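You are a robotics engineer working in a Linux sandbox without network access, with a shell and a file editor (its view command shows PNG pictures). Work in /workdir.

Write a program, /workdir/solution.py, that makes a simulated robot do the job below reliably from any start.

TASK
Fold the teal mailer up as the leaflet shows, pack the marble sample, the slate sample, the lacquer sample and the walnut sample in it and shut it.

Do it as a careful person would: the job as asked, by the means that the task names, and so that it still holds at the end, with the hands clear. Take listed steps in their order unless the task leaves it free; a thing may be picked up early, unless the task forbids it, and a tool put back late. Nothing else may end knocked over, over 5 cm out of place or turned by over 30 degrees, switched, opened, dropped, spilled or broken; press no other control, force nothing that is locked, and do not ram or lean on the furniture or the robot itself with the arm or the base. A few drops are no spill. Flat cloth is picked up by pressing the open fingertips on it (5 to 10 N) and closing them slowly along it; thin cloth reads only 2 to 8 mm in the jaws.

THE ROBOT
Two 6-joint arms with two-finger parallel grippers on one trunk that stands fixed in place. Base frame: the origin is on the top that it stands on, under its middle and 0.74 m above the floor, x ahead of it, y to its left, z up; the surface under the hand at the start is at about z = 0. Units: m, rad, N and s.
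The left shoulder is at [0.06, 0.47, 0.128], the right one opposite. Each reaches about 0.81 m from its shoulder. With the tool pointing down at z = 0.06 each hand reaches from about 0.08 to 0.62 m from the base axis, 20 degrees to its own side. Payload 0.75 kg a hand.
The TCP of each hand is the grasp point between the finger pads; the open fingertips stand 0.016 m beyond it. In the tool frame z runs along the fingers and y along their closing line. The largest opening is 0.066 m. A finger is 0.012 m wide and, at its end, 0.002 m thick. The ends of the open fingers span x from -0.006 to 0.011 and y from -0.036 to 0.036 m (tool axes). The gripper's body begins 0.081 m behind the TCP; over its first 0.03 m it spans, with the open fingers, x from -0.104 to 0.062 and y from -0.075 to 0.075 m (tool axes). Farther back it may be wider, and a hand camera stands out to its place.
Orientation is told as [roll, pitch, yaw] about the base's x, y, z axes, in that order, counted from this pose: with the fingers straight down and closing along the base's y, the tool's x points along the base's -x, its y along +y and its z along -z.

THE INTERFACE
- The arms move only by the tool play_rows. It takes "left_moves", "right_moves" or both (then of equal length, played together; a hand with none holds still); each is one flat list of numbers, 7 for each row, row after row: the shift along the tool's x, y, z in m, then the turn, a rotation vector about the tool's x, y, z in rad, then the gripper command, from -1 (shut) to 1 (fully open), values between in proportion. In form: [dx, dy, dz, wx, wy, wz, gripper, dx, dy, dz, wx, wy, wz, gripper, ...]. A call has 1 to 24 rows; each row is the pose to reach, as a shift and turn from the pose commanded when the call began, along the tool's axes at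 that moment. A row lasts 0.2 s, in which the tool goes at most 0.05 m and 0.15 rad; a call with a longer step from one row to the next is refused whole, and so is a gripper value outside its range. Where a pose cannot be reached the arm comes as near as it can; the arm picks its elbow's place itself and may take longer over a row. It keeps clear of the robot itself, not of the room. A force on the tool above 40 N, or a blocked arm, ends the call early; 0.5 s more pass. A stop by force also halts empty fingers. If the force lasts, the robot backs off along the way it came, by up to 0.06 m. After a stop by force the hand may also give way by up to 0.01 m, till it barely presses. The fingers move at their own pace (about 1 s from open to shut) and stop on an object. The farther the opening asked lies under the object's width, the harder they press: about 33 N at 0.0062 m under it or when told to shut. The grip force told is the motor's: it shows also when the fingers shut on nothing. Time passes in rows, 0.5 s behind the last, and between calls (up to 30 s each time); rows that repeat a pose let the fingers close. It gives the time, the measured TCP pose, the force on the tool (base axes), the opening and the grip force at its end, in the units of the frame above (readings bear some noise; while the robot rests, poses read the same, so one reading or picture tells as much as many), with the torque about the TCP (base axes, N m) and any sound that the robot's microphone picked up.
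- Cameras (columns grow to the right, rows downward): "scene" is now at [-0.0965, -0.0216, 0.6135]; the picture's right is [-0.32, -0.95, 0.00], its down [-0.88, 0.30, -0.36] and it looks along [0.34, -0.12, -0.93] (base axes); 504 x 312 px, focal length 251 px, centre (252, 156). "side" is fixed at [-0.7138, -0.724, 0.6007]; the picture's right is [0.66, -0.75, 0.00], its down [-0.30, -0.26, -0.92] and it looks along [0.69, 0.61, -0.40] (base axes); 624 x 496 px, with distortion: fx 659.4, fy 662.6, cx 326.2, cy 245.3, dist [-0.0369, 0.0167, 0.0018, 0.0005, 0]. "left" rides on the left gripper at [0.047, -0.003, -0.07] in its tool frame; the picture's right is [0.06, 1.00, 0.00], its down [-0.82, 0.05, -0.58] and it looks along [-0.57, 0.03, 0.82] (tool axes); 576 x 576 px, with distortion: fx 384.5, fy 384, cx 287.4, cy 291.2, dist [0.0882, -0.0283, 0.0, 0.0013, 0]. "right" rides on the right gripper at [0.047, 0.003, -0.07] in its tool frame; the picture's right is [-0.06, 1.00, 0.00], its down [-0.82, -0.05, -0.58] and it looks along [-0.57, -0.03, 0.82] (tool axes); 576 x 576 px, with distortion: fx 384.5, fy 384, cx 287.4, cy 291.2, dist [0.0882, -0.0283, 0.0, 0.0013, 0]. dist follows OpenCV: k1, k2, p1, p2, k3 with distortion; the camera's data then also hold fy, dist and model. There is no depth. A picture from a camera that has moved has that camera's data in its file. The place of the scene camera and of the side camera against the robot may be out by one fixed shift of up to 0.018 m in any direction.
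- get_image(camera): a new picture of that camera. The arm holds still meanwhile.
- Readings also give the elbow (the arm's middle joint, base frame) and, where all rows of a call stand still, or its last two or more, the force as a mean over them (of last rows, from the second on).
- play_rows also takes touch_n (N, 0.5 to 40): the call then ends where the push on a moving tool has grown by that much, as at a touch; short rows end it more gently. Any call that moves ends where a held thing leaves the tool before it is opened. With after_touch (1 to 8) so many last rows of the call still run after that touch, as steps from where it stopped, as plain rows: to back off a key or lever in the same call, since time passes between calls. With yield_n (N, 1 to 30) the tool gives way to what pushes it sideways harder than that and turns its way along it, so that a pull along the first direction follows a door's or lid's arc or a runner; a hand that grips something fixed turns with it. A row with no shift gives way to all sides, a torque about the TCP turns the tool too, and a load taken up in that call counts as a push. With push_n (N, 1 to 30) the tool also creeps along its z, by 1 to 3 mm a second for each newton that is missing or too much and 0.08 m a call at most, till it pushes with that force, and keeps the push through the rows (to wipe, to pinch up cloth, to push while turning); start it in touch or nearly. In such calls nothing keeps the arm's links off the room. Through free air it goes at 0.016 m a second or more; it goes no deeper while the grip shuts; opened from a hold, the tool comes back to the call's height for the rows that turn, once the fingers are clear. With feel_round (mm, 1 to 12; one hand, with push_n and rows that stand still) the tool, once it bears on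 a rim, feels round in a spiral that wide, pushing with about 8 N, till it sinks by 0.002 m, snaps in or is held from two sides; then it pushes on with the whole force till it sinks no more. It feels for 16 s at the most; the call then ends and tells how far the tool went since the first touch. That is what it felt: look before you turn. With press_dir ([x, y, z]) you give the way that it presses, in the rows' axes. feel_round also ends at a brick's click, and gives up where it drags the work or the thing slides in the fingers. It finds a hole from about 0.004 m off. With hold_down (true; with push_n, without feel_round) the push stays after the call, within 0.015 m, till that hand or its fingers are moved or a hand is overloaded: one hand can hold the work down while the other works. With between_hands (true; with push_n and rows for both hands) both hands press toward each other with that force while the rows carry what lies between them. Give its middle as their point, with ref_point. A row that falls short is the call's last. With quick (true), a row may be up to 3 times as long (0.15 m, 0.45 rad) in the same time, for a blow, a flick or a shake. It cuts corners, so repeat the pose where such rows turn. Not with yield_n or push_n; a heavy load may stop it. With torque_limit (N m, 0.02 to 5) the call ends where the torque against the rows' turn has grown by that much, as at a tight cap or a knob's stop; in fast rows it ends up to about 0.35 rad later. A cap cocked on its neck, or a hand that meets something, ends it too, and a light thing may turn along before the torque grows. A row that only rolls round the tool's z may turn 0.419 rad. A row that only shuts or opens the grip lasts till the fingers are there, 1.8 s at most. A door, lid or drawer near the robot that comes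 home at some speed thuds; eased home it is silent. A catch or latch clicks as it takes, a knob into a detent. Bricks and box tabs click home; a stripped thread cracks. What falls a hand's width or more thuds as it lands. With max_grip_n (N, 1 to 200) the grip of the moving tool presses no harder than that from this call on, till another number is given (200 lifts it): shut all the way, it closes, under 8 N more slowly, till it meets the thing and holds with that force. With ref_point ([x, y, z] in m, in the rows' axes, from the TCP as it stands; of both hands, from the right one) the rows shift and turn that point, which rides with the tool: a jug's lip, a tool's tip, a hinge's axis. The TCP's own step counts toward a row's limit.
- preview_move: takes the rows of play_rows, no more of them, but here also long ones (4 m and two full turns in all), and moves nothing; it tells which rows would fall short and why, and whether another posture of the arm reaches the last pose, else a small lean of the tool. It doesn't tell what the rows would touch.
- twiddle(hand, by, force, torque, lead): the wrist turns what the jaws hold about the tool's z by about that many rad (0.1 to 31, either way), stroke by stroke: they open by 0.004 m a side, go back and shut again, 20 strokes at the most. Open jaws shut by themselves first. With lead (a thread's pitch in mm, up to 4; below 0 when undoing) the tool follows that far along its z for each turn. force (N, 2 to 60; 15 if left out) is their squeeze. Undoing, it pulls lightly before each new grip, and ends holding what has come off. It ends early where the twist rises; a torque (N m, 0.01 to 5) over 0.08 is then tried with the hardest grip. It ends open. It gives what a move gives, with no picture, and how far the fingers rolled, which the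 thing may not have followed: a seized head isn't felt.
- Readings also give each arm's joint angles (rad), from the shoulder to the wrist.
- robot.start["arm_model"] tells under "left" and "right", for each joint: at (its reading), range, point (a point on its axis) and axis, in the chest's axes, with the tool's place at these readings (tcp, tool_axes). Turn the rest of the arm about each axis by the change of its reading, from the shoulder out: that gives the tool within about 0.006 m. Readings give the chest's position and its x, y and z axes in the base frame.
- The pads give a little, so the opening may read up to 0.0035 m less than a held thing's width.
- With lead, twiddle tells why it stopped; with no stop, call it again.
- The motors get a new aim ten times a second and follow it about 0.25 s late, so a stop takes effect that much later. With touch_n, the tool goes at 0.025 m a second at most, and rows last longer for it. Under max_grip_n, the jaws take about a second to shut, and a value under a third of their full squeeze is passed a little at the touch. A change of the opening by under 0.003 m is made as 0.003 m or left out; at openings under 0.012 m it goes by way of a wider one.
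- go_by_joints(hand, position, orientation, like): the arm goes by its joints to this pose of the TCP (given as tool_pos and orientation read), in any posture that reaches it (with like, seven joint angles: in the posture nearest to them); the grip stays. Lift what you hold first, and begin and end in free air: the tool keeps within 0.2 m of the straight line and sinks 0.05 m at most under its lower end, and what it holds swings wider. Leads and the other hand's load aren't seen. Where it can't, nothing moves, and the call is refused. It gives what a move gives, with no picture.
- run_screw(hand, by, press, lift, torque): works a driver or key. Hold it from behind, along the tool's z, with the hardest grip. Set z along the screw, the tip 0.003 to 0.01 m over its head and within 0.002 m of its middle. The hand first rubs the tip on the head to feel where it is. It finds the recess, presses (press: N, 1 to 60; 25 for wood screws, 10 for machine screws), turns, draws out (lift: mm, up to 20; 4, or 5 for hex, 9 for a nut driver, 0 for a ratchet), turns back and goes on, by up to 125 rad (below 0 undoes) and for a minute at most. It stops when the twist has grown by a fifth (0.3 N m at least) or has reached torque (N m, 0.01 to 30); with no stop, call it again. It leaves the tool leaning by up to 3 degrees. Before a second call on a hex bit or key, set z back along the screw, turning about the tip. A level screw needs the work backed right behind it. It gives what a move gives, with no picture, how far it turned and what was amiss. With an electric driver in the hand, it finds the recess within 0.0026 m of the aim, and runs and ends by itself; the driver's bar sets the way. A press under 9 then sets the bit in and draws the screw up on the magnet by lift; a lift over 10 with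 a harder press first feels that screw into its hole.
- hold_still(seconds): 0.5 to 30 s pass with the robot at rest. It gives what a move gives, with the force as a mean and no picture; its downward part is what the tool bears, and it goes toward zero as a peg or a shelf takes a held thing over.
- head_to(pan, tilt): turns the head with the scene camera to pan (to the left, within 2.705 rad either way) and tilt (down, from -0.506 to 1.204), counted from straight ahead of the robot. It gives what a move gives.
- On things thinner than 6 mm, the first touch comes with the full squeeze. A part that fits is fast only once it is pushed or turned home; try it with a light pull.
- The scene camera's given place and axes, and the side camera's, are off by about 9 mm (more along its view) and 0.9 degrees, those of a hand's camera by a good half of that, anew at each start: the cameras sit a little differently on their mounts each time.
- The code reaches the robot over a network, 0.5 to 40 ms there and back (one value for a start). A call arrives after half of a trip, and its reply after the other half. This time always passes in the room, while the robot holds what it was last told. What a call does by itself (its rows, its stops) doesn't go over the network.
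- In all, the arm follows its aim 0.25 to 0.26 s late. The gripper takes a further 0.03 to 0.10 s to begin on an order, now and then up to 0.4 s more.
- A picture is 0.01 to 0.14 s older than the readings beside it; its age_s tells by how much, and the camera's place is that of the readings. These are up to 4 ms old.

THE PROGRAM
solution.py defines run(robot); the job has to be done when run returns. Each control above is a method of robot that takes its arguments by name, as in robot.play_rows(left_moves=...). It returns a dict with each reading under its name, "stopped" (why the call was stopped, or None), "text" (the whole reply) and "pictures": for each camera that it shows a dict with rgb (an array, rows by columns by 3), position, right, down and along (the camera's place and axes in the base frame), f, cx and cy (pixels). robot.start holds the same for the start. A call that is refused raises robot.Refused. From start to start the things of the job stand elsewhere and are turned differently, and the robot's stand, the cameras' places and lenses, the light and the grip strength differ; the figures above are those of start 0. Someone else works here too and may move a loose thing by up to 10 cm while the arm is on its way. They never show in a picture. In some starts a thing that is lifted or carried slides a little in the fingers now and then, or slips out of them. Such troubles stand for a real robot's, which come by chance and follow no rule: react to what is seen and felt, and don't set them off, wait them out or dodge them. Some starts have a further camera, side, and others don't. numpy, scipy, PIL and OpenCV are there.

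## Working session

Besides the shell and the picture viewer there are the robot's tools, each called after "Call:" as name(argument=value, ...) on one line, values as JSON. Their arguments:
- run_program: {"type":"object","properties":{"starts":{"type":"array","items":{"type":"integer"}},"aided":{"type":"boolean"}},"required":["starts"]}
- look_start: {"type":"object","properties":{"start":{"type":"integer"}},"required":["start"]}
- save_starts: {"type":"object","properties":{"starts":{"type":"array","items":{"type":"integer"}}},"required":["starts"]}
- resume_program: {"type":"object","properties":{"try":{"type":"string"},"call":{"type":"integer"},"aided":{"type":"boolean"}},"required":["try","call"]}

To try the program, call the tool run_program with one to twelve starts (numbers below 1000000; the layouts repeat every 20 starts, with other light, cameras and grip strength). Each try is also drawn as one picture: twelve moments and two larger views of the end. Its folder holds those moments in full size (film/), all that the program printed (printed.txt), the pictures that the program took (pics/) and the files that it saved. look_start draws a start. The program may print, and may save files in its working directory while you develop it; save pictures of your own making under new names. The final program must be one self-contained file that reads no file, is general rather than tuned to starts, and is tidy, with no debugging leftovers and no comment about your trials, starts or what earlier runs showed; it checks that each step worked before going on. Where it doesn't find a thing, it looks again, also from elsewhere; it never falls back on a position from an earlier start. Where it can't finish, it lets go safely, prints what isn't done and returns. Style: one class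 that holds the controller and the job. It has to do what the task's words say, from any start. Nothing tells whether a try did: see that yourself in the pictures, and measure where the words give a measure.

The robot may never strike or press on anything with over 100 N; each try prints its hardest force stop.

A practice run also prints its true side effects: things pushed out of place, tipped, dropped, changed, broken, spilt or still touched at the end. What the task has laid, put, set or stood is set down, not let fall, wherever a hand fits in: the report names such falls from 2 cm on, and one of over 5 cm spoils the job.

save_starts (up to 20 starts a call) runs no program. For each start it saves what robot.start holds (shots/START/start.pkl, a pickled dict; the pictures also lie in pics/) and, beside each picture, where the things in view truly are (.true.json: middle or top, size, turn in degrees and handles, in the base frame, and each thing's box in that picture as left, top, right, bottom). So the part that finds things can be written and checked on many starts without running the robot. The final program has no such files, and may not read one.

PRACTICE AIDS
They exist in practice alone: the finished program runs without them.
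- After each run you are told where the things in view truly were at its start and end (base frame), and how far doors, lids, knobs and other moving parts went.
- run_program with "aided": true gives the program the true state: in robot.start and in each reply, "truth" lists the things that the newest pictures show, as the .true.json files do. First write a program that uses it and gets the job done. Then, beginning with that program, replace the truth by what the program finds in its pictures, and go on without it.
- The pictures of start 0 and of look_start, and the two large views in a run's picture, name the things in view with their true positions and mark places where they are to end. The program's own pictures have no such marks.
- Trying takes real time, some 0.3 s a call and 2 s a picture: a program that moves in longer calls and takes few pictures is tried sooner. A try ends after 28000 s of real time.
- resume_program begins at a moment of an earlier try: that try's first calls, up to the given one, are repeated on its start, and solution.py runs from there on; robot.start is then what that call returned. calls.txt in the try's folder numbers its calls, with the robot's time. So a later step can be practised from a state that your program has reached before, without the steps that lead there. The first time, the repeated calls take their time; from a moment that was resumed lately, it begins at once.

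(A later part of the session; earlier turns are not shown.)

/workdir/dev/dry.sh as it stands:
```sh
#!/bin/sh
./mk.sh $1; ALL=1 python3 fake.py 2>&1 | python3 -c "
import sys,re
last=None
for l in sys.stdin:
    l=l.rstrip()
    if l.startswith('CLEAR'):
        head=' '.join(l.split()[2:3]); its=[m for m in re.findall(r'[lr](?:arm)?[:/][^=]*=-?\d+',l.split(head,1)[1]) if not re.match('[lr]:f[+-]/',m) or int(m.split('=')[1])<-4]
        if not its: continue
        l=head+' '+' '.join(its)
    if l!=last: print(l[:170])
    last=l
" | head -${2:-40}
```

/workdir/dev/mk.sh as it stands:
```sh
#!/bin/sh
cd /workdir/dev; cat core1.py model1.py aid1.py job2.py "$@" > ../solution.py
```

```bash
cd /workdir && cat dev/model1.py dev/aid1.py; cat mk.sh lg.sh dry.sh 2>/dev/null
```

```text
CARD = .003
SIDE = {'left': 1, 'right': -1}

def panels():
    both = lambda half: half + [(u, -v) for u, v in half[::-1]]
    table = {
        'base': (None, (0, 0), Y, both([(61.5, 98.3), (-61.3, 98.3)])),
        'front wall': ('base', (-61.3, 0), Y, both([(-61.3, 95), (-124, 95), (-124, 11), (-117, 8), (-113, 2)])),
        'back wall': ('base', (61.5, 0), -Y, both([(124.6, 95), (61.5, 95)])),
        'lid': ('back wall', (124.6, 0), -Y, both([(244.1, 87), (124.6, 87)])),
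        'tuck flap': ('lid', (244.1, 0), -Y, both([(302, 65), (299.5, 74), (293, 80.5), (284, 83), (244.1, 83)]))}
    ear = [(122, 95), (120.5, 129), (107, 152), (64.5, 152), (64.5, 95)]
    for side, k in SIDE.items():
        for name, parent, v, outline in (
                ('front ear', 'front wall', 95, [(-u, v) for u, v in ear[::-1]]),
                ('back ear', 'back wall', 95, ear),
                ('lid wing', 'lid', 87, [(238, 87), (220, 141), (177, 141), (160, 131), (147, 120), (136, 108), (128, 95), (127, 87)]),
                ('outer wall', 'base', 98.3, [(62, 98.3), (62, 161.3), (-62, 161.3), (-62, 98.3)]),
                ('wall top', side + ' outer wall', 161.3, [(60, 161.3), (60, 168.1), (-60, 168.1), (-60, 161.3)]),
                ('inner wall', side + ' wall top', 168.1, [(59, 168.1), (56, 226), (-56, 226), (-59, 168.1)])):
            table[side + ' ' + name] = (parent, (0, k * v), k * X, [(u, k * v) for u, v in outline[::k]])
    return {name: SimpleNamespace(parent=parent, hinge=A([u, v, 1.5]) / 1000, axis=axis, outline=A(outline) / 1000)
            for name, (parent, (u, v), axis, outline) in table.items()}

PANELS = panels()

def unfold(place, angles):
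    frames = {'base': place}
    for name, p in PANELS.items():
        if p.parent: frames[name] = frames[p.parent] @ turn(p.axis, rad(angles.get(name, 0.)), p.hinge)
    return frames

def sides(outline, count=20):
    hull = cv2.convexHull(np.float32(outline))[:, 0].astype(float); edge = np.roll(hull, -1, 0) - hull
    normal = edge[:, ::-1] * (1, -1) / np.linalg.norm(edge, axis=1)[:, None]
    return np.resize(np.c_[normal, -(normal * hull).sum(1)], (count, 3))

BORDERS = A([sides(p.outline) for p in PANELS.values()])

def balls(opening):
    fingers = [(4, k * (opening * 500 + y), z, r) for k in (1, -1) for y, z, r in ((1, 10, 7), (4, -6, 12), (8, -25, 18), (12, -48, 25))]
    rail = [(0, y, -80, 23) for y in range(-60, 61, 20)]
    return A(fingers + rail + [(44, 0, -72, 22), (-100, 0, -118, 42), (-62, 0, -120, 35)] + [(0, 0, z, 44) for z in (-120, -155, -190)]) / 1000

def to_segment(points, a, b):
    t = np.clip((points - a) @ (b - a) / ((b - a) @ (b - a)), 0, 1)
    return np.linalg.norm(points - a - t[:, None] * (b - a), axis=1)
import builtins, pickle, os
np.set_printoptions(precision=4,suppress=True,linewidth=200)
_log=open('log.txt','w'); _rec=open('rec.pkl','wb')
def print(*a): builtins.print(*a,file=_log,flush=True)
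CAL={0:{'left':[5.79,-1.42,2.98,-26.11,4.34,28.68],'right':[4.56,2.76,-5.64,-19.31,18.48,-22.24]}}
class Aid(Core):
    def __init__(s,robot,resume=None):
        s.n=0; s.T={t['name']:t for t in robot.start.get('truth',[])}
        if resume:
            d=pickle.load(open('/workdir/runs/%s/state_%s.pkl'%resume,'rb')); s.__dict__.update(d); s.robot=robot
        else:
            Core.__init__(s,robot)
            for h in HANDS: s.arm[h].offset=A(CAL[0][h])/1000; s.resync(h)
    def called(s):
        s.n+=1
        for l in s.last['text'].split('\n'):
            if re.search('sound|click|heard|thud',l) and l is not getattr(s,'heard',0) and (l,s.last['time_s'])!=getattr(s,'heard',0): print('   SOUND',s.last['time_s'],l[:150]); s.heard=(l,s.last['time_s'])
        for h in HANDS:
            a=s.arm[h]; pickle.dump((s.n,h,s.joints(h),a.q,a.slack,a.load,getattr(a,'lead',0),s.last[h+'_wrist_force'],s.last[h+'_moment']),_rec); _rec.flush()
    def mark(s,name):
        s.wait(0.5)
        d={k:v for k,v in s.__dict__.items() if k!='robot'}; d['last']={k:v for k,v in s.last.items() if k!='pictures'}
        pickle.dump(d,open('state_%s.pkl'%name,'wb')); print('MARK',name,'call',s.n,'t',s.last['time_s'])
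    def show(s,h,tag=''):
        T=s.where(h); e=gap(s.arm[h].goal,T)
        print(tag,h[0],'tip',at(inv(s.B),at(T,TIP))*1000//.1/10,'err',(e[:3]*1000).round(1),deg(e[3:]).round(1),'F',s.last[h+'_wrist_force'],'w',s.last[h+'_grip_width'],'q',s.arm[h].q.round(2))
    def tr(s,tag='',cams=('scene',)):
        T={}
        for c in cams:
            r=s.robot.get_image(camera=c); s.called()
            for t in r['truth']: T[t['name']]=t
        s.T.update(T); s.ang={n[12:]:t['now'] for n,t in s.T.items() if 'now' in t and 'mailer' in n}
        m=s.T['teal mailer']
        if 'teal mailer' in T:
            s.B=pose(spin(Z*rad(m['yaw']+90)),[*m['centre'][:2],0])
            F=unfold(np.eye(4),s.ang); P=[((0,0),m['centre'])]
            for n,p in PANELS.items():
                t=T.get('teal mailer '+n)
                if t and n not in('base',) and 'ear' not in n and 'wing' not in n and (p.parent=='base' or 'teal mailer '+p.parent in T and abs(s.ang.get(p.parent,0))<1): P.append((at(F[n],p.hinge)[:2],t['pivot']))
            a=A([complex(*p[0]) for p in P]); b=A([complex(*p[1][:2]) for p in P])
            r=((b-b.mean())*np.conj(a-a.mean())).sum()+.001*np.exp(1j*rad(m['yaw']+90)); r/=abs(r); o=b.mean()-r*a.mean()
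            s.B=pose(spin(Z*np.angle(r)),[o.real,o.imag,0])
        print('TR',tag,'t',s.last['time_s'],m['centre'] if 'teal mailer' in T else '?',round(deg(rotvec(s.B)[2]),1),'tilt',m.get('tilt'),{''.join(w[:2] if w in('wall','wing') else w[0] for w in n[12:].split()):t['now'] for n,t in T.items() if 'now' in t and 'mailer' in n and abs(t['now'])>0.5})
    def head(s,pan,tilt):
        s.last=s.robot.head_to(pan=pan,tilt=tilt); s.called()
    def press(s,h,goal,force):
        """down onto a surface at goal, then bear on it"""
        s.go(h,shift(Z*.012)@goal,exact=True)
        s.go(h,shift(-Z*.001)@goal,step=.005,load=[0,0,-6]); s.show(h,'touch')
        z=s.where(h)[2,3]-goal[2,3]
        s.go(h,shift(Z*z)@goal,load=[0,0,-force],hold=1); s.show(h,'press')
        return z
#!/bin/sh
# lg.sh run [start] [regex of angle names to hide]
sed "s/'rlwi': 1.[0-9],\? \?//; s/, 0.002\]/]/; s/tilt 0 //; s/'//g; s/  */ /g; s/ q \[.*//; s/\(err \[[^]]*\]\) \[[^]]*\]/\1/; s/; the commanded pose.*//" /workdir/runs/$1_start${2:-0}/log.txt | sed -E "s/\b(${3:-zzz}): [-0-9.]*,? ?//g" | grep -v "^route" | cut -c1-160
```

```bash
cd /workdir && cat dev/job2.py
```

```text
CREASE = 2.4
WIDE = .06
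def touching(point, normal, tilt, heading, roll, opening=0.):
    T = hand(point, tilt, heading, roll); n = -T[:3, :3].T @ normal
    return T @ shift(-A([.006 * np.tanh(3 * n[0]), (opening / 2 + .002) * np.tanh(3 * n[1]), 0]))
class Job(Aid):
    def look(s, tag='', cams=('scene',)): s.tr(tag, cams)
    def body(s, h, q, opening):
        a = s.arm[h]; T = s.fk(h, q)[0]; parts = balls(opening)
        elbow = at(turn(a.axis[0], q[0] - a.zero[0], a.point[0]) @ turn(a.axis[1], q[1] - a.zero[1], a.point[1]), a.point[2])
        return np.r_[at(T, parts[:, :3]), np.linspace(at(T, -.2 * Z), elbow, 8)], np.r_[parts[:, 3], [.04] * 8]
    def surroundings(s, h, floor=0.):
        frames = A([inv(F) for F in unfold(s.B, s.ang).values()]); o = HANDS[h == 'left']
        others, sizes = s.body(o, s.arm[o].q + s.arm[o].offset, s.arm[o].opening); foot = s.arm[h].point[0]
        def room(q, opening):
            P, r = s.body(h, q, opening); x, y, z = P.T
            local = P @ frames[:, :3, :3].transpose(0, 2, 1) + frames[:, None, :3, 3]
            outside = (local[:, :, :2] @ BORDERS[:, :, :2].transpose(0, 2, 1) + BORDERS[:, None, :, 2]).max(2).clip(0)
            own = np.hypot(x - foot[0], y - foot[1]); own[-6:] = 1
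            distances = [np.hypot(outside, local[:, :, 2] - CARD / 2).min(0), z - floor - .06 * (abs(y - .2) > .32), to_segment(P, 0 * Z, A([-.1, 0, .6])) - .05,
                         np.maximum(.39 + .35 * z - x, np.maximum(z - .27, abs(y - .13) - .33)), np.maximum(own - .07, z - .16),
                         (np.linalg.norm(P[:, None] - others, axis=2) - sizes).min(1) - .01]
            return min((np.min(distances, 0) - r).min(), (2.75 - q[2]) * .2, (q[4] - .1) * .2, (3.05 - abs(q[5])) * .2, np.hypot(*(P[-8] - foot)[:2]) - .12)
        return room
    def travel(s, h, goal, opening=0., retreat=.04 * Z, approach=.04 * Z):
        a = s.arm[h]; s.go(h, shift(retreat) @ a.goal, load=(0, 0, 0), exact=None)
        start, end = a.q + a.offset, s.posture(h, shift(approach) @ goal); room = s.surroundings(h); width = max(opening, a.opening)
        pace = A([12, 12, 10, 7, 7, 6]); lo, hi = a.range.T; ends = [min(room(q, width), .03) for q in (start, end)]
        def route(vias):
            knots = [start, *np.clip(vias, lo + .1, hi - .1), end]
            return np.concatenate([np.linspace(p, q, 2 + int(max(abs(q - p) * pace)))[1:] for p, q in zip(knots, knots[1:])])
        def cost(vias):
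            path = route(vias); k = np.arange(1, len(path) + 1) * .008
            wanted = np.minimum(np.minimum(ends[0] + k, ends[1] + k[::-1] - .008), .03)
            return (np.maximum(wanted - [room(q, width) for q in path], 0) ** 2).sum() * 1e4 + .01 * len(path)
        best = np.linspace(start, end, 4)[1:3]; least = cost(best); chance = np.random.default_rng(0)
        for trial in range(250):
            if least < .01 * len(route(best)) + .15: break
            vias = best + chance.normal(size=(chance.integers(1, 3), 6)) * (.25, .25, .25, .4, .3, .6) * chance.random()
            if (value := cost(vias)) < least: best, least = vias, value
        print('route', h, 'cost %.2f trials %d rows %d ends' % (least, trial, len(route(best))), A(ends).round(3))
        return s.play(**{h: [(s.fk(h, q)[0], opening, (0, 0, 0)) for q in route(best)]})
    def bear(s, h, goal, force):
        s.go(h, shift(Z * .012) @ goal, exact=True)
        s.go(h, shift(-Z * .001) @ goal, step=.005, load=(0, 0, -6))
        z = s.where(h)[2, 3] - goal[2, 3]
        s.lean_on(h, force)
        return z
    def lean_on(s, h, force):
        a = s.arm[h]; a.q = s.joints(h); a.goal = s.where(h); a.trim = np.zeros(6); load = min(force, 6)
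        a.slack = -np.tanh(s.fk(h, a.q + a.offset)[1][2] / .02)
        while True:
            s.play(**{h: [(a.goal, None, (0, 0, -load))]}); felt = np.linalg.norm(s.last[h + '_wrist_force'])
            if load >= force or felt > 29: break
            load = min(force, load + 6, load + (33 - felt) / 1.3)
        s.show(h, 'lean %.0f' % load)
    def hold(s, h, u, v, tilt, heading, force=15, roll=-90, opening=WIDE, travel=True, **way):
        goal = s.B @ touching(mm(u, v, 3), Z, tilt, heading, roll, opening)
        if travel: s.travel(h, goal, opening, **way)
        s.bear(h, goal, force)
    def slide(s, target, hands=HANDS, force=8, tries=3):
        before = {h: s.arm[h].load.copy() for h in hands}
        for _ in range(tries):
            if len(hands) == 1: target = pose(s.B[:3, :3], target[:3, 3])
            d = gap(s.B, target)
            if np.linalg.norm(d[:2]) < .009 and abs(d[5]) < .06: break
            end = blend(s.B, target, 1.2); paths = {}
            n = 2 + int(max(np.linalg.norm(d[:3]) / .012, abs(d[5]) / .05))
            for h in hands:
                G = inv(s.B) @ shift(gap(s.arm[h].goal, s.where(h))[:3] * (1, 1, 0)) @ s.arm[h].goal
                way = at(end @ G, TIP) - at(s.B @ G, TIP); way /= max(np.linalg.norm(way), .01)
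                paths[h] = [(blend(s.B, end, k / n) @ G, None, force * (.6 * way - Z)) for k in range(1, n + 1)] + [(end @ G, None, -force * Z)]
            s.play(**paths); s.look('slid')
            for h in hands: s.show(h, 'slid')
        for h in hands: s.lean_on(h, -before[h][2])
    def pry(s, h, name, edge, tilt, heading, roll, push, top, travel=True):
        p = PANELS[name]; inward = np.cross(p.axis, Z); radius = (p.hinge - edge) @ inward + .003 * ('inner' in name); R = s.B[:3, :3]
        P = lambda point: s.B @ hand(point, tilt, heading, roll, -(JAW / 2 + .001) * np.cos(rad(roll)))
        start = P(edge - inward * .012)
        if travel: s.travel(h, start, JAW)
        z = s.bear(h, start, 5)
        s.go(h, P(edge + Z * z), step=.005, load=R @ (push * inward - 5 * Z)); s.show(h, 'slid')
        rows = []
        for t in rad(np.arange(0, top + 1, 2.)):
            out, up = -inward * np.cos(t) + Z * np.sin(t), inward * np.sin(t) + Z * np.cos(t)
            rows.append((P(edge + Z * z + (inward + out) * radius), None, R @ (-push * out + .2 * push * up * min(1, 3 * t))))
        s.play(**{h: rows}); s.show(h, 'pried'); s.look('pried', ('scene', h))
        s.go(h, shift(R @ (-inward * .025)) @ s.arm[h].goal, load=(0, 0, 0), exact=None)
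        return z
    def ear_grip(s, B, wall, ear, slant, finger=0.):
        F = unfold(B, {'back wall': wall, 'right back ear': ear})['right back ear']
        return F @ tool(mm(104, -113, 1.5), A([-np.sin(rad(slant)), np.cos(rad(slant)), 0]), Z, TIP + Y * finger)
    def raise_back_wall(s):
        s.go('left', s.arm['left'].goal, load=(0, 0, -15))
        s.pry('right', 'right back ear', mm(92, -152, 0), 49, 112, 0, 5, 52); s.look('off', ('scene', 'right'))
        if s.ang['right back ear'] < 10: return
        w = JAW; P = lambda v: s.B @ hand(mm(104, v, 4), 47, 112, 0, -w / 2 - .001)
        s.go('right', P(-170), w, exact=True); s.go('right', P(-122), step=.008)
        s.go('right', s.ear_grip(s.B, 0, 52, 15, -w / 2 - .002), step=.008)
        s.play(right=[(s.ear_grip(s.B, 0, 52, 15, -k * (w / 2 + .002)), w * k, None) for k in (.85, .7, .55, .4, .25, .1, 0, 0, 0)]); s.show('right', 'grip')
        s.mark('gripped')
        s.turn_by_ear()
    def swing_wall(s, first, last, rest, way, end=None, force=None):
        left, right = [], []; start = s.B; end = start if end is None else end; holder = inv(start) @ s.arm['left'].goal
        drag = gap(start, end)[:3]; drag /= max(np.linalg.norm(drag), .02)
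        n = 3 + int(max(abs(last - first) / 5, np.linalg.norm(gap(start, end)[:3]) / .01))
        for k in np.linspace(0, 1, n):
            t = first + (last - first) * k; B = blend(start, end, k); F = unfold(B, {'back wall': t})['back wall']
            left.append((B @ holder, None, force and force * (.6 * drag * (k < 1) - Z)))
            push = CREASE * .19 * rad(np.clip(t - rest, 0, .43 * t + 6)) / .052 * np.interp(t, [125, 150], [1, 1.3])
            right.append((s.ear_grip(B, t, *ramp(t, way)), None, push * (F[:3, 2] - .5 * F[:3, 0]) + 2 * drag * (k < 1)))
        s.play(right=right, **({'left': left} if force else {})); s.B = end; s.show('right', 'swung %d' % last)
    def turn_by_ear(s):
        s.swing_wall(0, 90, 0, [(0, 52, 15), (15, 46, 20), (30, 34, 26), (45, 16, 33), (60, 0, 37), (75, -12, 40), (90, -20, 42)]); s.look('90', ('scene', 'right'))
        way = [(50, 3, 35), (90, -20, 42), (141, -26, 46), (158, -41, 42)]
        s.swing_wall(90, 52, 50, way)
        s.swing_wall(52, 52, 50, way, place(.205, .205, 0), 7); s.look('carried')
        s.hold('left', -108, -50, 44, 0, 12, 180, 0); s.look('held'); s.mark('held')
        s.overfold()
    def overfold(s):
        way = [(50, 3, 35), (90, -20, 42), (141, -26, 46), (158, -41, 42)]
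        s.swing_wall(52, 156, 50, way); s.look('157', ('scene', 'right'))
        s.wait(9); s.show('right'); s.show('left'); s.look('dwelt', ('scene', 'right'))
        s.swing_wall(156, 92, 95, [(90, -15, 40), (157, -41, 42)]); s.look('back')
        s.play(right=[(s.ear_grip(s.B, 90, e, 38), None, (0, 0, 0)) for e in range(-10, 60, 8)]); s.wait(4); s.show('right'); s.look('ear')
        s.play(right=[(s.ear_grip(s.B, 90, e, 38), None, (0, 0, 0)) for e in (46, 38, 30)])
        s.go('right', s.arm['right'].goal, .03, hold=2); s.look('open', ('scene', 'right'))
        s.go('right', s.arm['right'].goal @ shift(-Z * .05)); s.go('right', shift(-Y * .05) @ s.arm['right'].goal, 0); s.look('released', ('scene', 'right'))
    def pusher(s, name, spot, knots, angle):
        F = unfold(np.eye(4), {**s.ang, name: angle})[name]
        local = at(F, mm(*spot, 0)); local[2] = max(local[2], .006)
        return s.B @ touching(local, -F[:3, 2], *ramp(angle, knots))
    def crease(s, h, name, spot, knots, start, target, top):
        p = PANELS[name]; radius = abs((p.hinge - mm(*spot, 0)) @ np.cross(p.axis, Z)); length = np.ptp(p.outline @ p.axis[:2])
        for attempt in range(3):
            rest = s.ang[name]
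            def row(t, bend):
                normal = unfold(s.B, {**s.ang, name: t})[name][:3, 2]
                return s.pusher(name, spot, knots, t), None, normal * CREASE * length * rad(np.clip(bend, 0, .42 * t + 5)) / radius
            s.play(**{h: [row(t, t - rest) for t in np.linspace(start, top, 2 + int((top - start) / 6))]})
            s.insist(h); s.wait(5); s.insist(h); s.wait(4); s.show(h, 'dwelt'); s.look('at %.0f' % top, ('scene', h))
            start = .63 * top - 12
            s.play(**{h: [row(t, t - start - 8) for t in np.linspace(top, start, 9)]}); s.look('rest ' + name, ('scene', h))
            if s.ang[name] > target - 3 or s.ang[name] < target - 25 or s.arm[HANDS[h == 'left']].load[2] == 0: return
            top += (target - s.ang[name]) / .63
    def front_wall(s):
        s.slide(place(.25, .21, 0), ['left'])
        s.hold('right', 5, -112, 42, 85, 22, 0, 0, approach=mm(0, -40, 40)); s.look('held')
        s.pry('left', 'front wall', mm(-124, -72, 0), 54, -6, 180, 9, 50); s.look('front off', ('scene', 'left'))
        if s.ang['front wall'] < 5: return
        knots = [(0, 45, -6, 180), (100, 45, -6, 180), (146, 32, -6, 180), (160, 28, -6, 180)]; spot = (-113, -72)
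        s.go('left', shift(s.B[:3, :3] @ mm(-22, 0, 0)) @ s.pusher('front wall', spot, knots, 5), 0, exact=True)
        s.crease('left', 'front wall', spot, knots, 5, 85, 145)
        s.go('left', shift(s.B[:3, :3] @ mm(-30, 0, 50)) @ s.arm['left'].goal)
    def grip_front(s, h='left'):
        k = SIDE[h]; goal = s.B @ hand(mm(-61.3, 50 if k > 0 else -42, 33), 12 if k > 0 else 28, -90 * k, 90 * k)
        s.travel(h, goal, .05, approach=.06 * Z); s.go(h, goal, exact=True); s.go(h, goal, 0, hold=4); s.show(h, 'gripped')
        if k > 0: s.lean_on(h, 15); s.look('front gripped')
    SWEEPS = {'right back ear': [(19, 79.5, -145, 34, 76, 144), (65, 79.5, -138, 34, 56, 150), (148, 79.5, -138, 31, 50, 115)],
              'right front ear': [(-16, -79.5, -145, 30, 49, -128), (65, -79.5, -135, 30, 63, -106), (140, -79.5, -135, 35, 98, -85)],
              'left back ear': [(-16, 79.5, 145, 53, -92, -23), (65, 79.5, 138, 47, -90, -1), (148, 79.5, 138, 48, -75, -4)],
              'left front ear': [(-16, -79.5, 145, 20, -72, 102), (65, -79.5, 135, 21, -90, 91), (140, -79.5, 135, 38, -92, 90)],
              'left lid wing': [(0, 190, 133, 70, -96, 86), (70, 190, 130, 71, -95, 86), (145, 190, 128, 70, -90, 86)],
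              'right lid wing': [(0, 190, -133, 72, 98, 96), (70, 190, -130, 72, 96, 93), (145, 190, -128, 73, 89, 92)]}
    def pushing(s, name, angle, bend=0., behind=0.):
        p = PANELS[name]; u, v, *way = ramp(angle, s.SWEEPS[name]); F = unfold(np.eye(4), {**s.ang, name: angle})[name]
        radius = abs((p.hinge - mm(u, v, 0)) @ np.cross(p.axis, Z)); length = np.ptp(p.outline @ p.axis[:2])
        force = CREASE * length * rad(np.clip(bend, 0, max(0, .42 * angle + 5))) / radius
        return s.B @ touching(at(F, mm(u, v, -behind)), -F[:3, 2], *way), None, s.B[:3, :3] @ F[:3, 2] * force
    def sweep(s, h, name, top, dwell=9):
        rest = s.ang[name]; goal = s.pushing(name, rest, behind=12 if 'ear' in name else 16)[0]
        s.travel(h, goal, 0, approach=-.06 * goal[:3, 2], retreat=0 * Z); s.go(h, goal @ shift(-Z * .03), exact=True); s.go(h, goal, step=.012); s.show(h, 'behind')
        s.play(**{h: [s.pushing(name, rest, behind=6)] + [s.pushing(name, t, t - rest) for t in np.linspace(rest, top, 2 + int((top - rest) / 6))]})
        s.insist(h)
        if dwell: s.wait(dwell / 2); s.insist(h); s.wait(dwell / 2)
        s.show(h, 'dwelt'); s.look('at %.0f' % top, ('scene', h))
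        back = min(top, .63 * top + 20)
        s.play(**{h: [s.pushing(name, t, t - back + 20) for t in np.linspace(top, back, 6)]})
        s.go(h, s.arm[h].goal @ shift(-Z * .075), step=.008, load=(0, 0, 0), exact=None); s.look('rest ' + name, ('scene', h))
    def fold_ear(s, h, end, top=None):
        s.sweep(h, '%s %s ear' % (h, end), top or (150 if end == 'back' else 143))
    def roller(s, h, outer, top, inner, reach, tilt, forward, opening, inward, down, roll=0):
        k = SIDE[h]; way = lambda t: A([0, k * np.cos(rad(t)), np.sin(rad(t))]); hinge = mm(-10 - 10 * (tilt - 2) / 53, k * 98.3, 1.5)
        total = outer + top + inner; normal = way(total + 90)
        point = hinge + .063 * way(outer) + .0068 * way(outer + top) + reach / 1000 * way(total) - .0015 * normal
        point -= normal * (58 - reach) / 1000 * np.tan(rad(max(0, 110 - tilt - total)))
        along = lean(tilt, -90 * k) * np.cos(rad(forward)) + X * np.sin(rad(forward))
        closing = spin(along * rad(roll * k)) @ lean(tilt + 90, -90 * k); opening /= 1000
        if outer == 90: opening = min(opening, ((hinge - point)[1] * k + .002) / abs(closing[1])) if tilt < 54 else opening
        return s.B @ tool(point, along, -k * closing, TIP - k * Y * opening / 2), opening, s.B[:3, :3] @ A([0, -k * inward, -down])
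    RAISE = A([(0, 0, 36, 46, 44, 0, 0, 0, 0), (0, 6, 42, 46, 45, 0, 0, 1, 0), (20, 11, 50, 44, 45, 0, 0, 1.5, 0), (50, 12, 52, 42, 45, 0, 0, 2, 1), (70, 12, 52, 42, 45, 0, 0, 2, 1)])
    CORNER = A([(22, 0, 26, 4, 48, 0, 10, 0, 0), (45, 2, 26, 4, 52, 0, 22, 1, 0), (70, 4, 28, 4, 55, 0, 24, 2, 0), (90, 10, 30, 4, 55, 0, 24, 5, 2), (90, 45, 35, 4, 55, 0, 24, 9, 9), (90, 70, 35, 4, 55, 0, 24, 7, 16),
              (90, 90, 35, 7, 55, 0, 23, 5, 20)])
    PINCH = A([(90, 90, 35, 7, 55, 0, 23, 5, 20), (90, 89, 37, 12, 40, 9, 66, 5, 5), (90, 88, 42, 20, 16, 20, 66, 4, 3), (90, 88, 50, 42, 4, 26, 66, 3, 1), (90, 90, 68, 35, 0, 26, 66, 1, 0)])
    def stroke(s, h, way, watch=True):
        for a, b in zip(way, way[1:]):
            ok = s.play(**{h: [s.roller(h, *(a + (b - a) * t)) for t in np.linspace(0, 1, 7)[1:]]})
            if watch: s.show(h, str(b[:4])); s.look('', ('scene', h))
    def side_wall(s, h):
        k = SIDE[h]; R = s.B[:3, :3]
        under = s.B @ hand(mm(-20, k * 212, 8), 45, -90 * k, 90 + 90 * k)
        s.travel(h, shift(R @ mm(0, k * 25, 0)) @ under, 0, R @ mm(-20, k * 10, 0)); s.go(h, shift(R @ mm(0, k * 25, 0)) @ under, exact=True); s.go(h, under, step=.008)
        s.stroke(h, s.RAISE, False); s.wait(3); s.look('raised')
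        s.go(h, s.roller(h, 15, 0, 26, 42, 45, 0, 0, 0, 0)[0], step=.02, load=(0, 0, 0)); s.look('released')
        first, opening, _ = s.roller(h, *s.CORNER[0]); s.go(h, shift(R @ mm(0, k * 10, 0)) @ first, opening); s.go(h, first, exact=True); s.mark('half')
        s.stroke(h, s.CORNER); s.wait(8); s.look('dwelt', ('scene', h)); s.mark('corner')
        s.pinch(h)
    def pinch(s, h):
        s.stroke(h, s.PINCH); k = SIDE[h]; G = s.roller(h, 90, 90, 90, 32, 0, 26, 66, 0, 0)[0]
        rock = lambda t: turn(s.B[:3, 0], -k * rad(t), at(G, TIP)) @ G
        for attempt in range(3):
            s.play(**{h: [(shift(Z * t / 5000) @ rock(t), 0, Z * t / 5) for t in (0, 0, 2, 4, 6, 8, 10, 12, 14, 14)]}); s.show(h, 'pinched'); s.look('pinched', ('scene', h))
            if s.last[h + '_grip_width'] < .013: break
            s.go(h, s.arm[h].goal, s.last[h + '_grip_width'] + .006, load=(0, 0, 0), hold=1); s.go(h, G); s.look('eased', ('scene', h))
        s.play(**{h: [(rock(t), 0, (0, 0, 0)) for t in (10, 6, 2, 2)]}); s.show(h, 'level'); s.look('level', ('scene', h))
        s.go(h, G, .04, hold=2); s.go(h, G @ shift(-Z * .06)); s.look('let go', ('scene', h)); s.mark('rolled')
    def carry(s, h, target):
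        G = inv(s.B) @ s.where(h); s.go(h, target @ G, step=.015, load=(0, 0, -1), exact=True); s.look('carried'); s.lean_on(h, 18)
    def nudge(s, h):
        k = SIDE[h]; name = h + ' lid wing'; R = s.B[:3, :3]
        def behind(wall):
            F = unfold(np.eye(4), {**s.ang, 'back wall': wall})[name]
            return s.B @ touching(at(F, mm(185, k * 120, -3)), -F[:3, 2], 62, -k * 78, 180)
        first = s.ang['back wall'] - 7; away = R @ mm(0, k * 40, 0)
        s.travel(h, shift(away) @ behind(first), 0, approach=away / 2); s.go(h, behind(first), exact=None)
        s.go(h, behind(94), step=.015, hold=3); s.look('nudged')
        s.go(h, behind(78), step=.008); s.go(h, shift(away) @ behind(78)); s.look('let be')

    def let_go(s, h, opening=.04, back=.06):
        a = s.arm[h]; s.go(h, a.goal, load=(0, 0, 0), exact=None); s.go(h, a.goal, opening, hold=2, exact=None); s.go(h, a.goal @ shift(-Z * back), exact=None)
    def grip_lid(s, h):
        k = SIDE[h]; u = at(unfold(np.eye(4), s.ang)['lid'], mm(238, 0, 1.5))[0] * 1000
        goal = s.B @ hand(mm(u, 0 if k > 0 else -12, 185), 10 if k > 0 else 25, -90 * k, 90)
        s.travel(h, goal, .05, approach=-.09 * goal[:3, 2]); s.go(h, goal, exact=True); s.go(h, goal, 0, hold=4); s.show(h, 'gripped')
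        s.lean_on(h, 9); s.look('lid gripped', ('scene', h))
    def fold_wing(s, h, top=145):
        other = HANDS[h == 'left']; s.grip_lid(other); s.sweep(h, h + ' lid wing', top); s.let_go(other, .04, .09); s.look('wing done', ('scene', h))
    def turn_tuck(s):
        F = lambda t: unfold(s.B, {**s.ang, 'tuck flap': t})['tuck flap']
        G = tool(mm(270, 20, 1.5), A([-np.cos(rad(35)), -np.sin(rad(35)), 0]), -Z); rest = s.ang['tuck flap']; goal = F(rest) @ G
        row = lambda t, bend: (F(t) @ G, 0, s.B[:3, 0] * CREASE * .166 * rad(np.clip(bend, 0, .42 * t + 5)) / .12)
        s.travel('left', goal, .05, approach=-.06 * goal[:3, 2]); s.go('left', goal, exact=True); s.go('left', goal, 0, hold=4); s.show('left', 'gripped')
        s.play(left=[row(t, t - rest) for t in np.linspace(rest, 95, 17)]); s.wait(8); s.show('left', 'turned'); s.look('turned', ('scene', 'left'))
        s.play(left=[row(t, t - 55) for t in np.linspace(95, 55, 8)]); s.let_go('left', .03, .06); s.look('tuck free', ('scene', 'left'))
    def steady(s):
        goal = s.B @ hand(mm(-38, -91, 66), 35, 90, 90)
        s.travel('right', goal, 0); s.bear('right', goal, 10); s.look('steadied', ('scene', 'right'))
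    def astride(s, point, tilt, opening, finger):
        closing = A([np.cos(rad(tilt)), 0, np.sin(rad(tilt))]); along = np.cross(Y, closing) * np.cos(rad(12)) - Y * np.sin(rad(12))
        return s.B @ tool(point, along, closing, TIP + finger * Y * opening / 2)
    def fork(s, lid, tuck, tilt, reach, down):
        frames = unfold(np.eye(4), {'back wall': 90, 'lid': lid, 'tuck flap': tuck}); F = frames['lid']
        point = at(frames['tuck flap'], mm(244.1 + reach, 10, 0))
        opening = (at(F, mm(200, 0, 0)) - point) @ F[:3, 2] / (A([np.cos(rad(tilt)), 0, np.sin(rad(tilt))]) @ F[:3, 2])
        return s.astride(point, tilt, opening, -1), opening, -Z * down
    def shut_lid(s, top=112):
        rest = s.ang['tuck flap']; first, opening, _ = s.fork(0, rest, 0, 43, 0)
        s.travel('left', shift(Z * .015) @ first, opening, retreat=0 * Z); s.go('left', shift(Z * .015) @ first, exact=True)
        way = A([(0, rest, 0, 43, 0), (0, 90, 0, 43, 5), (0, top, 0, 42, 5), (25, top, 0, 42, 4), (46, 112, 13, 40, 4), (56, 112, 20, 39, 4), (61, 112, 23, 38, 4), (67, 110, 26, 37, 4)])
        for a, b in zip(way, way[1:]):
            s.play(left=[s.fork(*(a + (b - a) * t)) for t in np.linspace(0, 1, 7)[1:]]); s.show('left', str(b)); s.look('shutting', ('scene', 'left'))
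            if b[0] == 46: s.go('right', s.arm['right'].goal @ shift(-Z * .08), load=(0, 0, 0))
        a = s.arm['left']; opening = a.opening; lid = lambda t: unfold(np.eye(4), {'back wall': 90, 'lid': t})['lid']
        spot = at(inv(s.B @ lid(67)) @ a.goal, TIP + Y * opening / 2); rows = []
        for t in np.linspace(67, 92, 14):
            tilt, wide = ramp(t, [(67, 26, opening), (76, 0, JAW)])
            rows.append((s.astride(at(lid(t), spot), tilt, wide, 1), wide, -Z * 5))
        s.play(left=rows); s.show('left', 'down'); s.look('down', ('scene', 'left'))
        s.lean_on('left', 12); s.wait(8); s.look('pressed', ('scene', 'left'))
        s.go('left', shift(Z * .08) @ s.arm['left'].goal, step=.008, load=(0, 0, 0)); s.look('shut', ('scene', 'left')); s.wait(20); s.look('shut', ('scene', 'left'))
    def grasp_for(s, centre, yaw):
        room = s.surroundings('right', -1); found = []
        for quarter in range(4):
            for tilt in (0, 12, -12, 22, 32):
                goal = hand(centre - Z * (.004 - abs(tilt) / 20000), tilt, yaw + 90 * quarter, 90); q = s.posture('right', goal)
                miss = np.linalg.norm(gap(s.fk('right', q)[0], goal))
                found.append((min(room(q, JAW), .03) - miss - .012 * (quarter % 2) - abs(tilt - 5) / 5000, goal, tilt, .04 + .01 * (quarter % 2)))
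        return max(found, key=lambda f: f[0])
    def pack(s, name, back, left):
        t = s.T[name + ' sample']; score, goal, tilt, length = s.grasp_for(A(t['centre']), t['yaw']); print(name, 'score', score, tilt, length)
        s.travel('right', goal, JAW, approach=-.09 * goal[:3, 2], retreat=0 * Z); s.go('right', goal @ shift(-Z * .03), exact=True); s.go('right', goal, step=.01, exact=True)
        s.go('right', goal, 0, hold=4); s.show('right', 'took'); width = s.last['right_grip_width']
        leaning = 24 * back; slope = rad(abs(leaning - tilt)); u = (.052 - length / 2) if back else (length / 2 - .042)
        point = A([u, .035 if left else -.036, .004 + length / 2 * np.sin(slope) + .008 * np.cos(slope) - .004])
        goal = s.B @ turn(X, rad(9 * left), point) @ hand(point + Z * .004 * left, leaning, 0, 90)
        s.travel('right', goal, 0, retreat=.07 * Z, approach=.09 * Z); s.go('right', shift(Z * .06) @ goal, exact=True); s.show('right', 'above')
        s.go('right', goal, step=.012); s.show('right', 'down'); s.go('right', goal, width + .009, hold=2); s.go('right', shift(Z * .09) @ goal, step=.02)
        s.look('packed', ('scene', 'right')); t = s.T[name + ' sample']; print('   in box', at(inv(s.B), t['centre']) * 1000, t['yaw'], t['tilt'])
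```

```bash
cd /workdir; cat dev/mk.sh dev/dry.sh; cat dev/exp26.py; sed -n '/def run/,$p' runs/026_start0/solution.py
```

```text
#!/bin/sh
cd /workdir/dev; cat core1.py model1.py aid1.py job2.py "$@" > ../solution.py
#!/bin/sh
./mk.sh $1; ALL=1 python3 fake.py 2>&1 | python3 -c "
import sys,re
last=None
for l in sys.stdin:
    l=l.rstrip()
    if l.startswith('CLEAR'):
        head=' '.join(l.split()[2:3]); its=[m for m in re.findall(r'[lr](?:arm)?[:/][^=]*=-?\d+',l.split(head,1)[1]) if not re.match('[lr]:f[+-]/',m) or int(m.split('=')[1])<-4]
        if not its: continue
        l=head+' '+' '.join(its)
    if l!=last: print(l[:170])
    last=l
" | head -${2:-40}
def run(robot):
    s=Job(robot); s.head(0.5,1.2); s.look('start')
    s.hold('left',-15,-10,42,-10,force=10,rise=.05)
    s.slide('left',place(.08,.2,0))
    s.raise_back_wall(); s.mark('raised')
    if s.ang['back wall']<40: return
    s.back_wall(); s.mark('back')
FAKE={'slid':[{'B':(.08,.2,0)},{'B':(.11,.2,-22)}],'off':{'right back ear':22},'released':{'B':(.18,.19,0),'back wall':59},'rest back wall':{'back wall':86,'right back ear':-8},'front off':{'front wall':17},'rest front wall':{'front wall':86}}
def run(robot):
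    s=Job(robot); s.head(0.5,1.2); s.look('start')
    s.hold('left',-15,-10,42,-10,force=10,rise=.05)
    s.slide('left',place(.08,.2,0))
    s.raise_back_wall(); s.mark('raised')
    if s.ang['back wall']<40: return
    s.back_wall(); s.mark('back')
FAKE={'slid':[{'B':(.08,.2,0)},{'B':(.11,.2,-22)}],'off':{'right back ear':22},'released':{'B':(.18,.19,0),'back wall':59},'rest back wall':{'back wall':86,'right back ear':-8},'front off':{'front wall':17},'rest front wall':{'front wall':86}}
```

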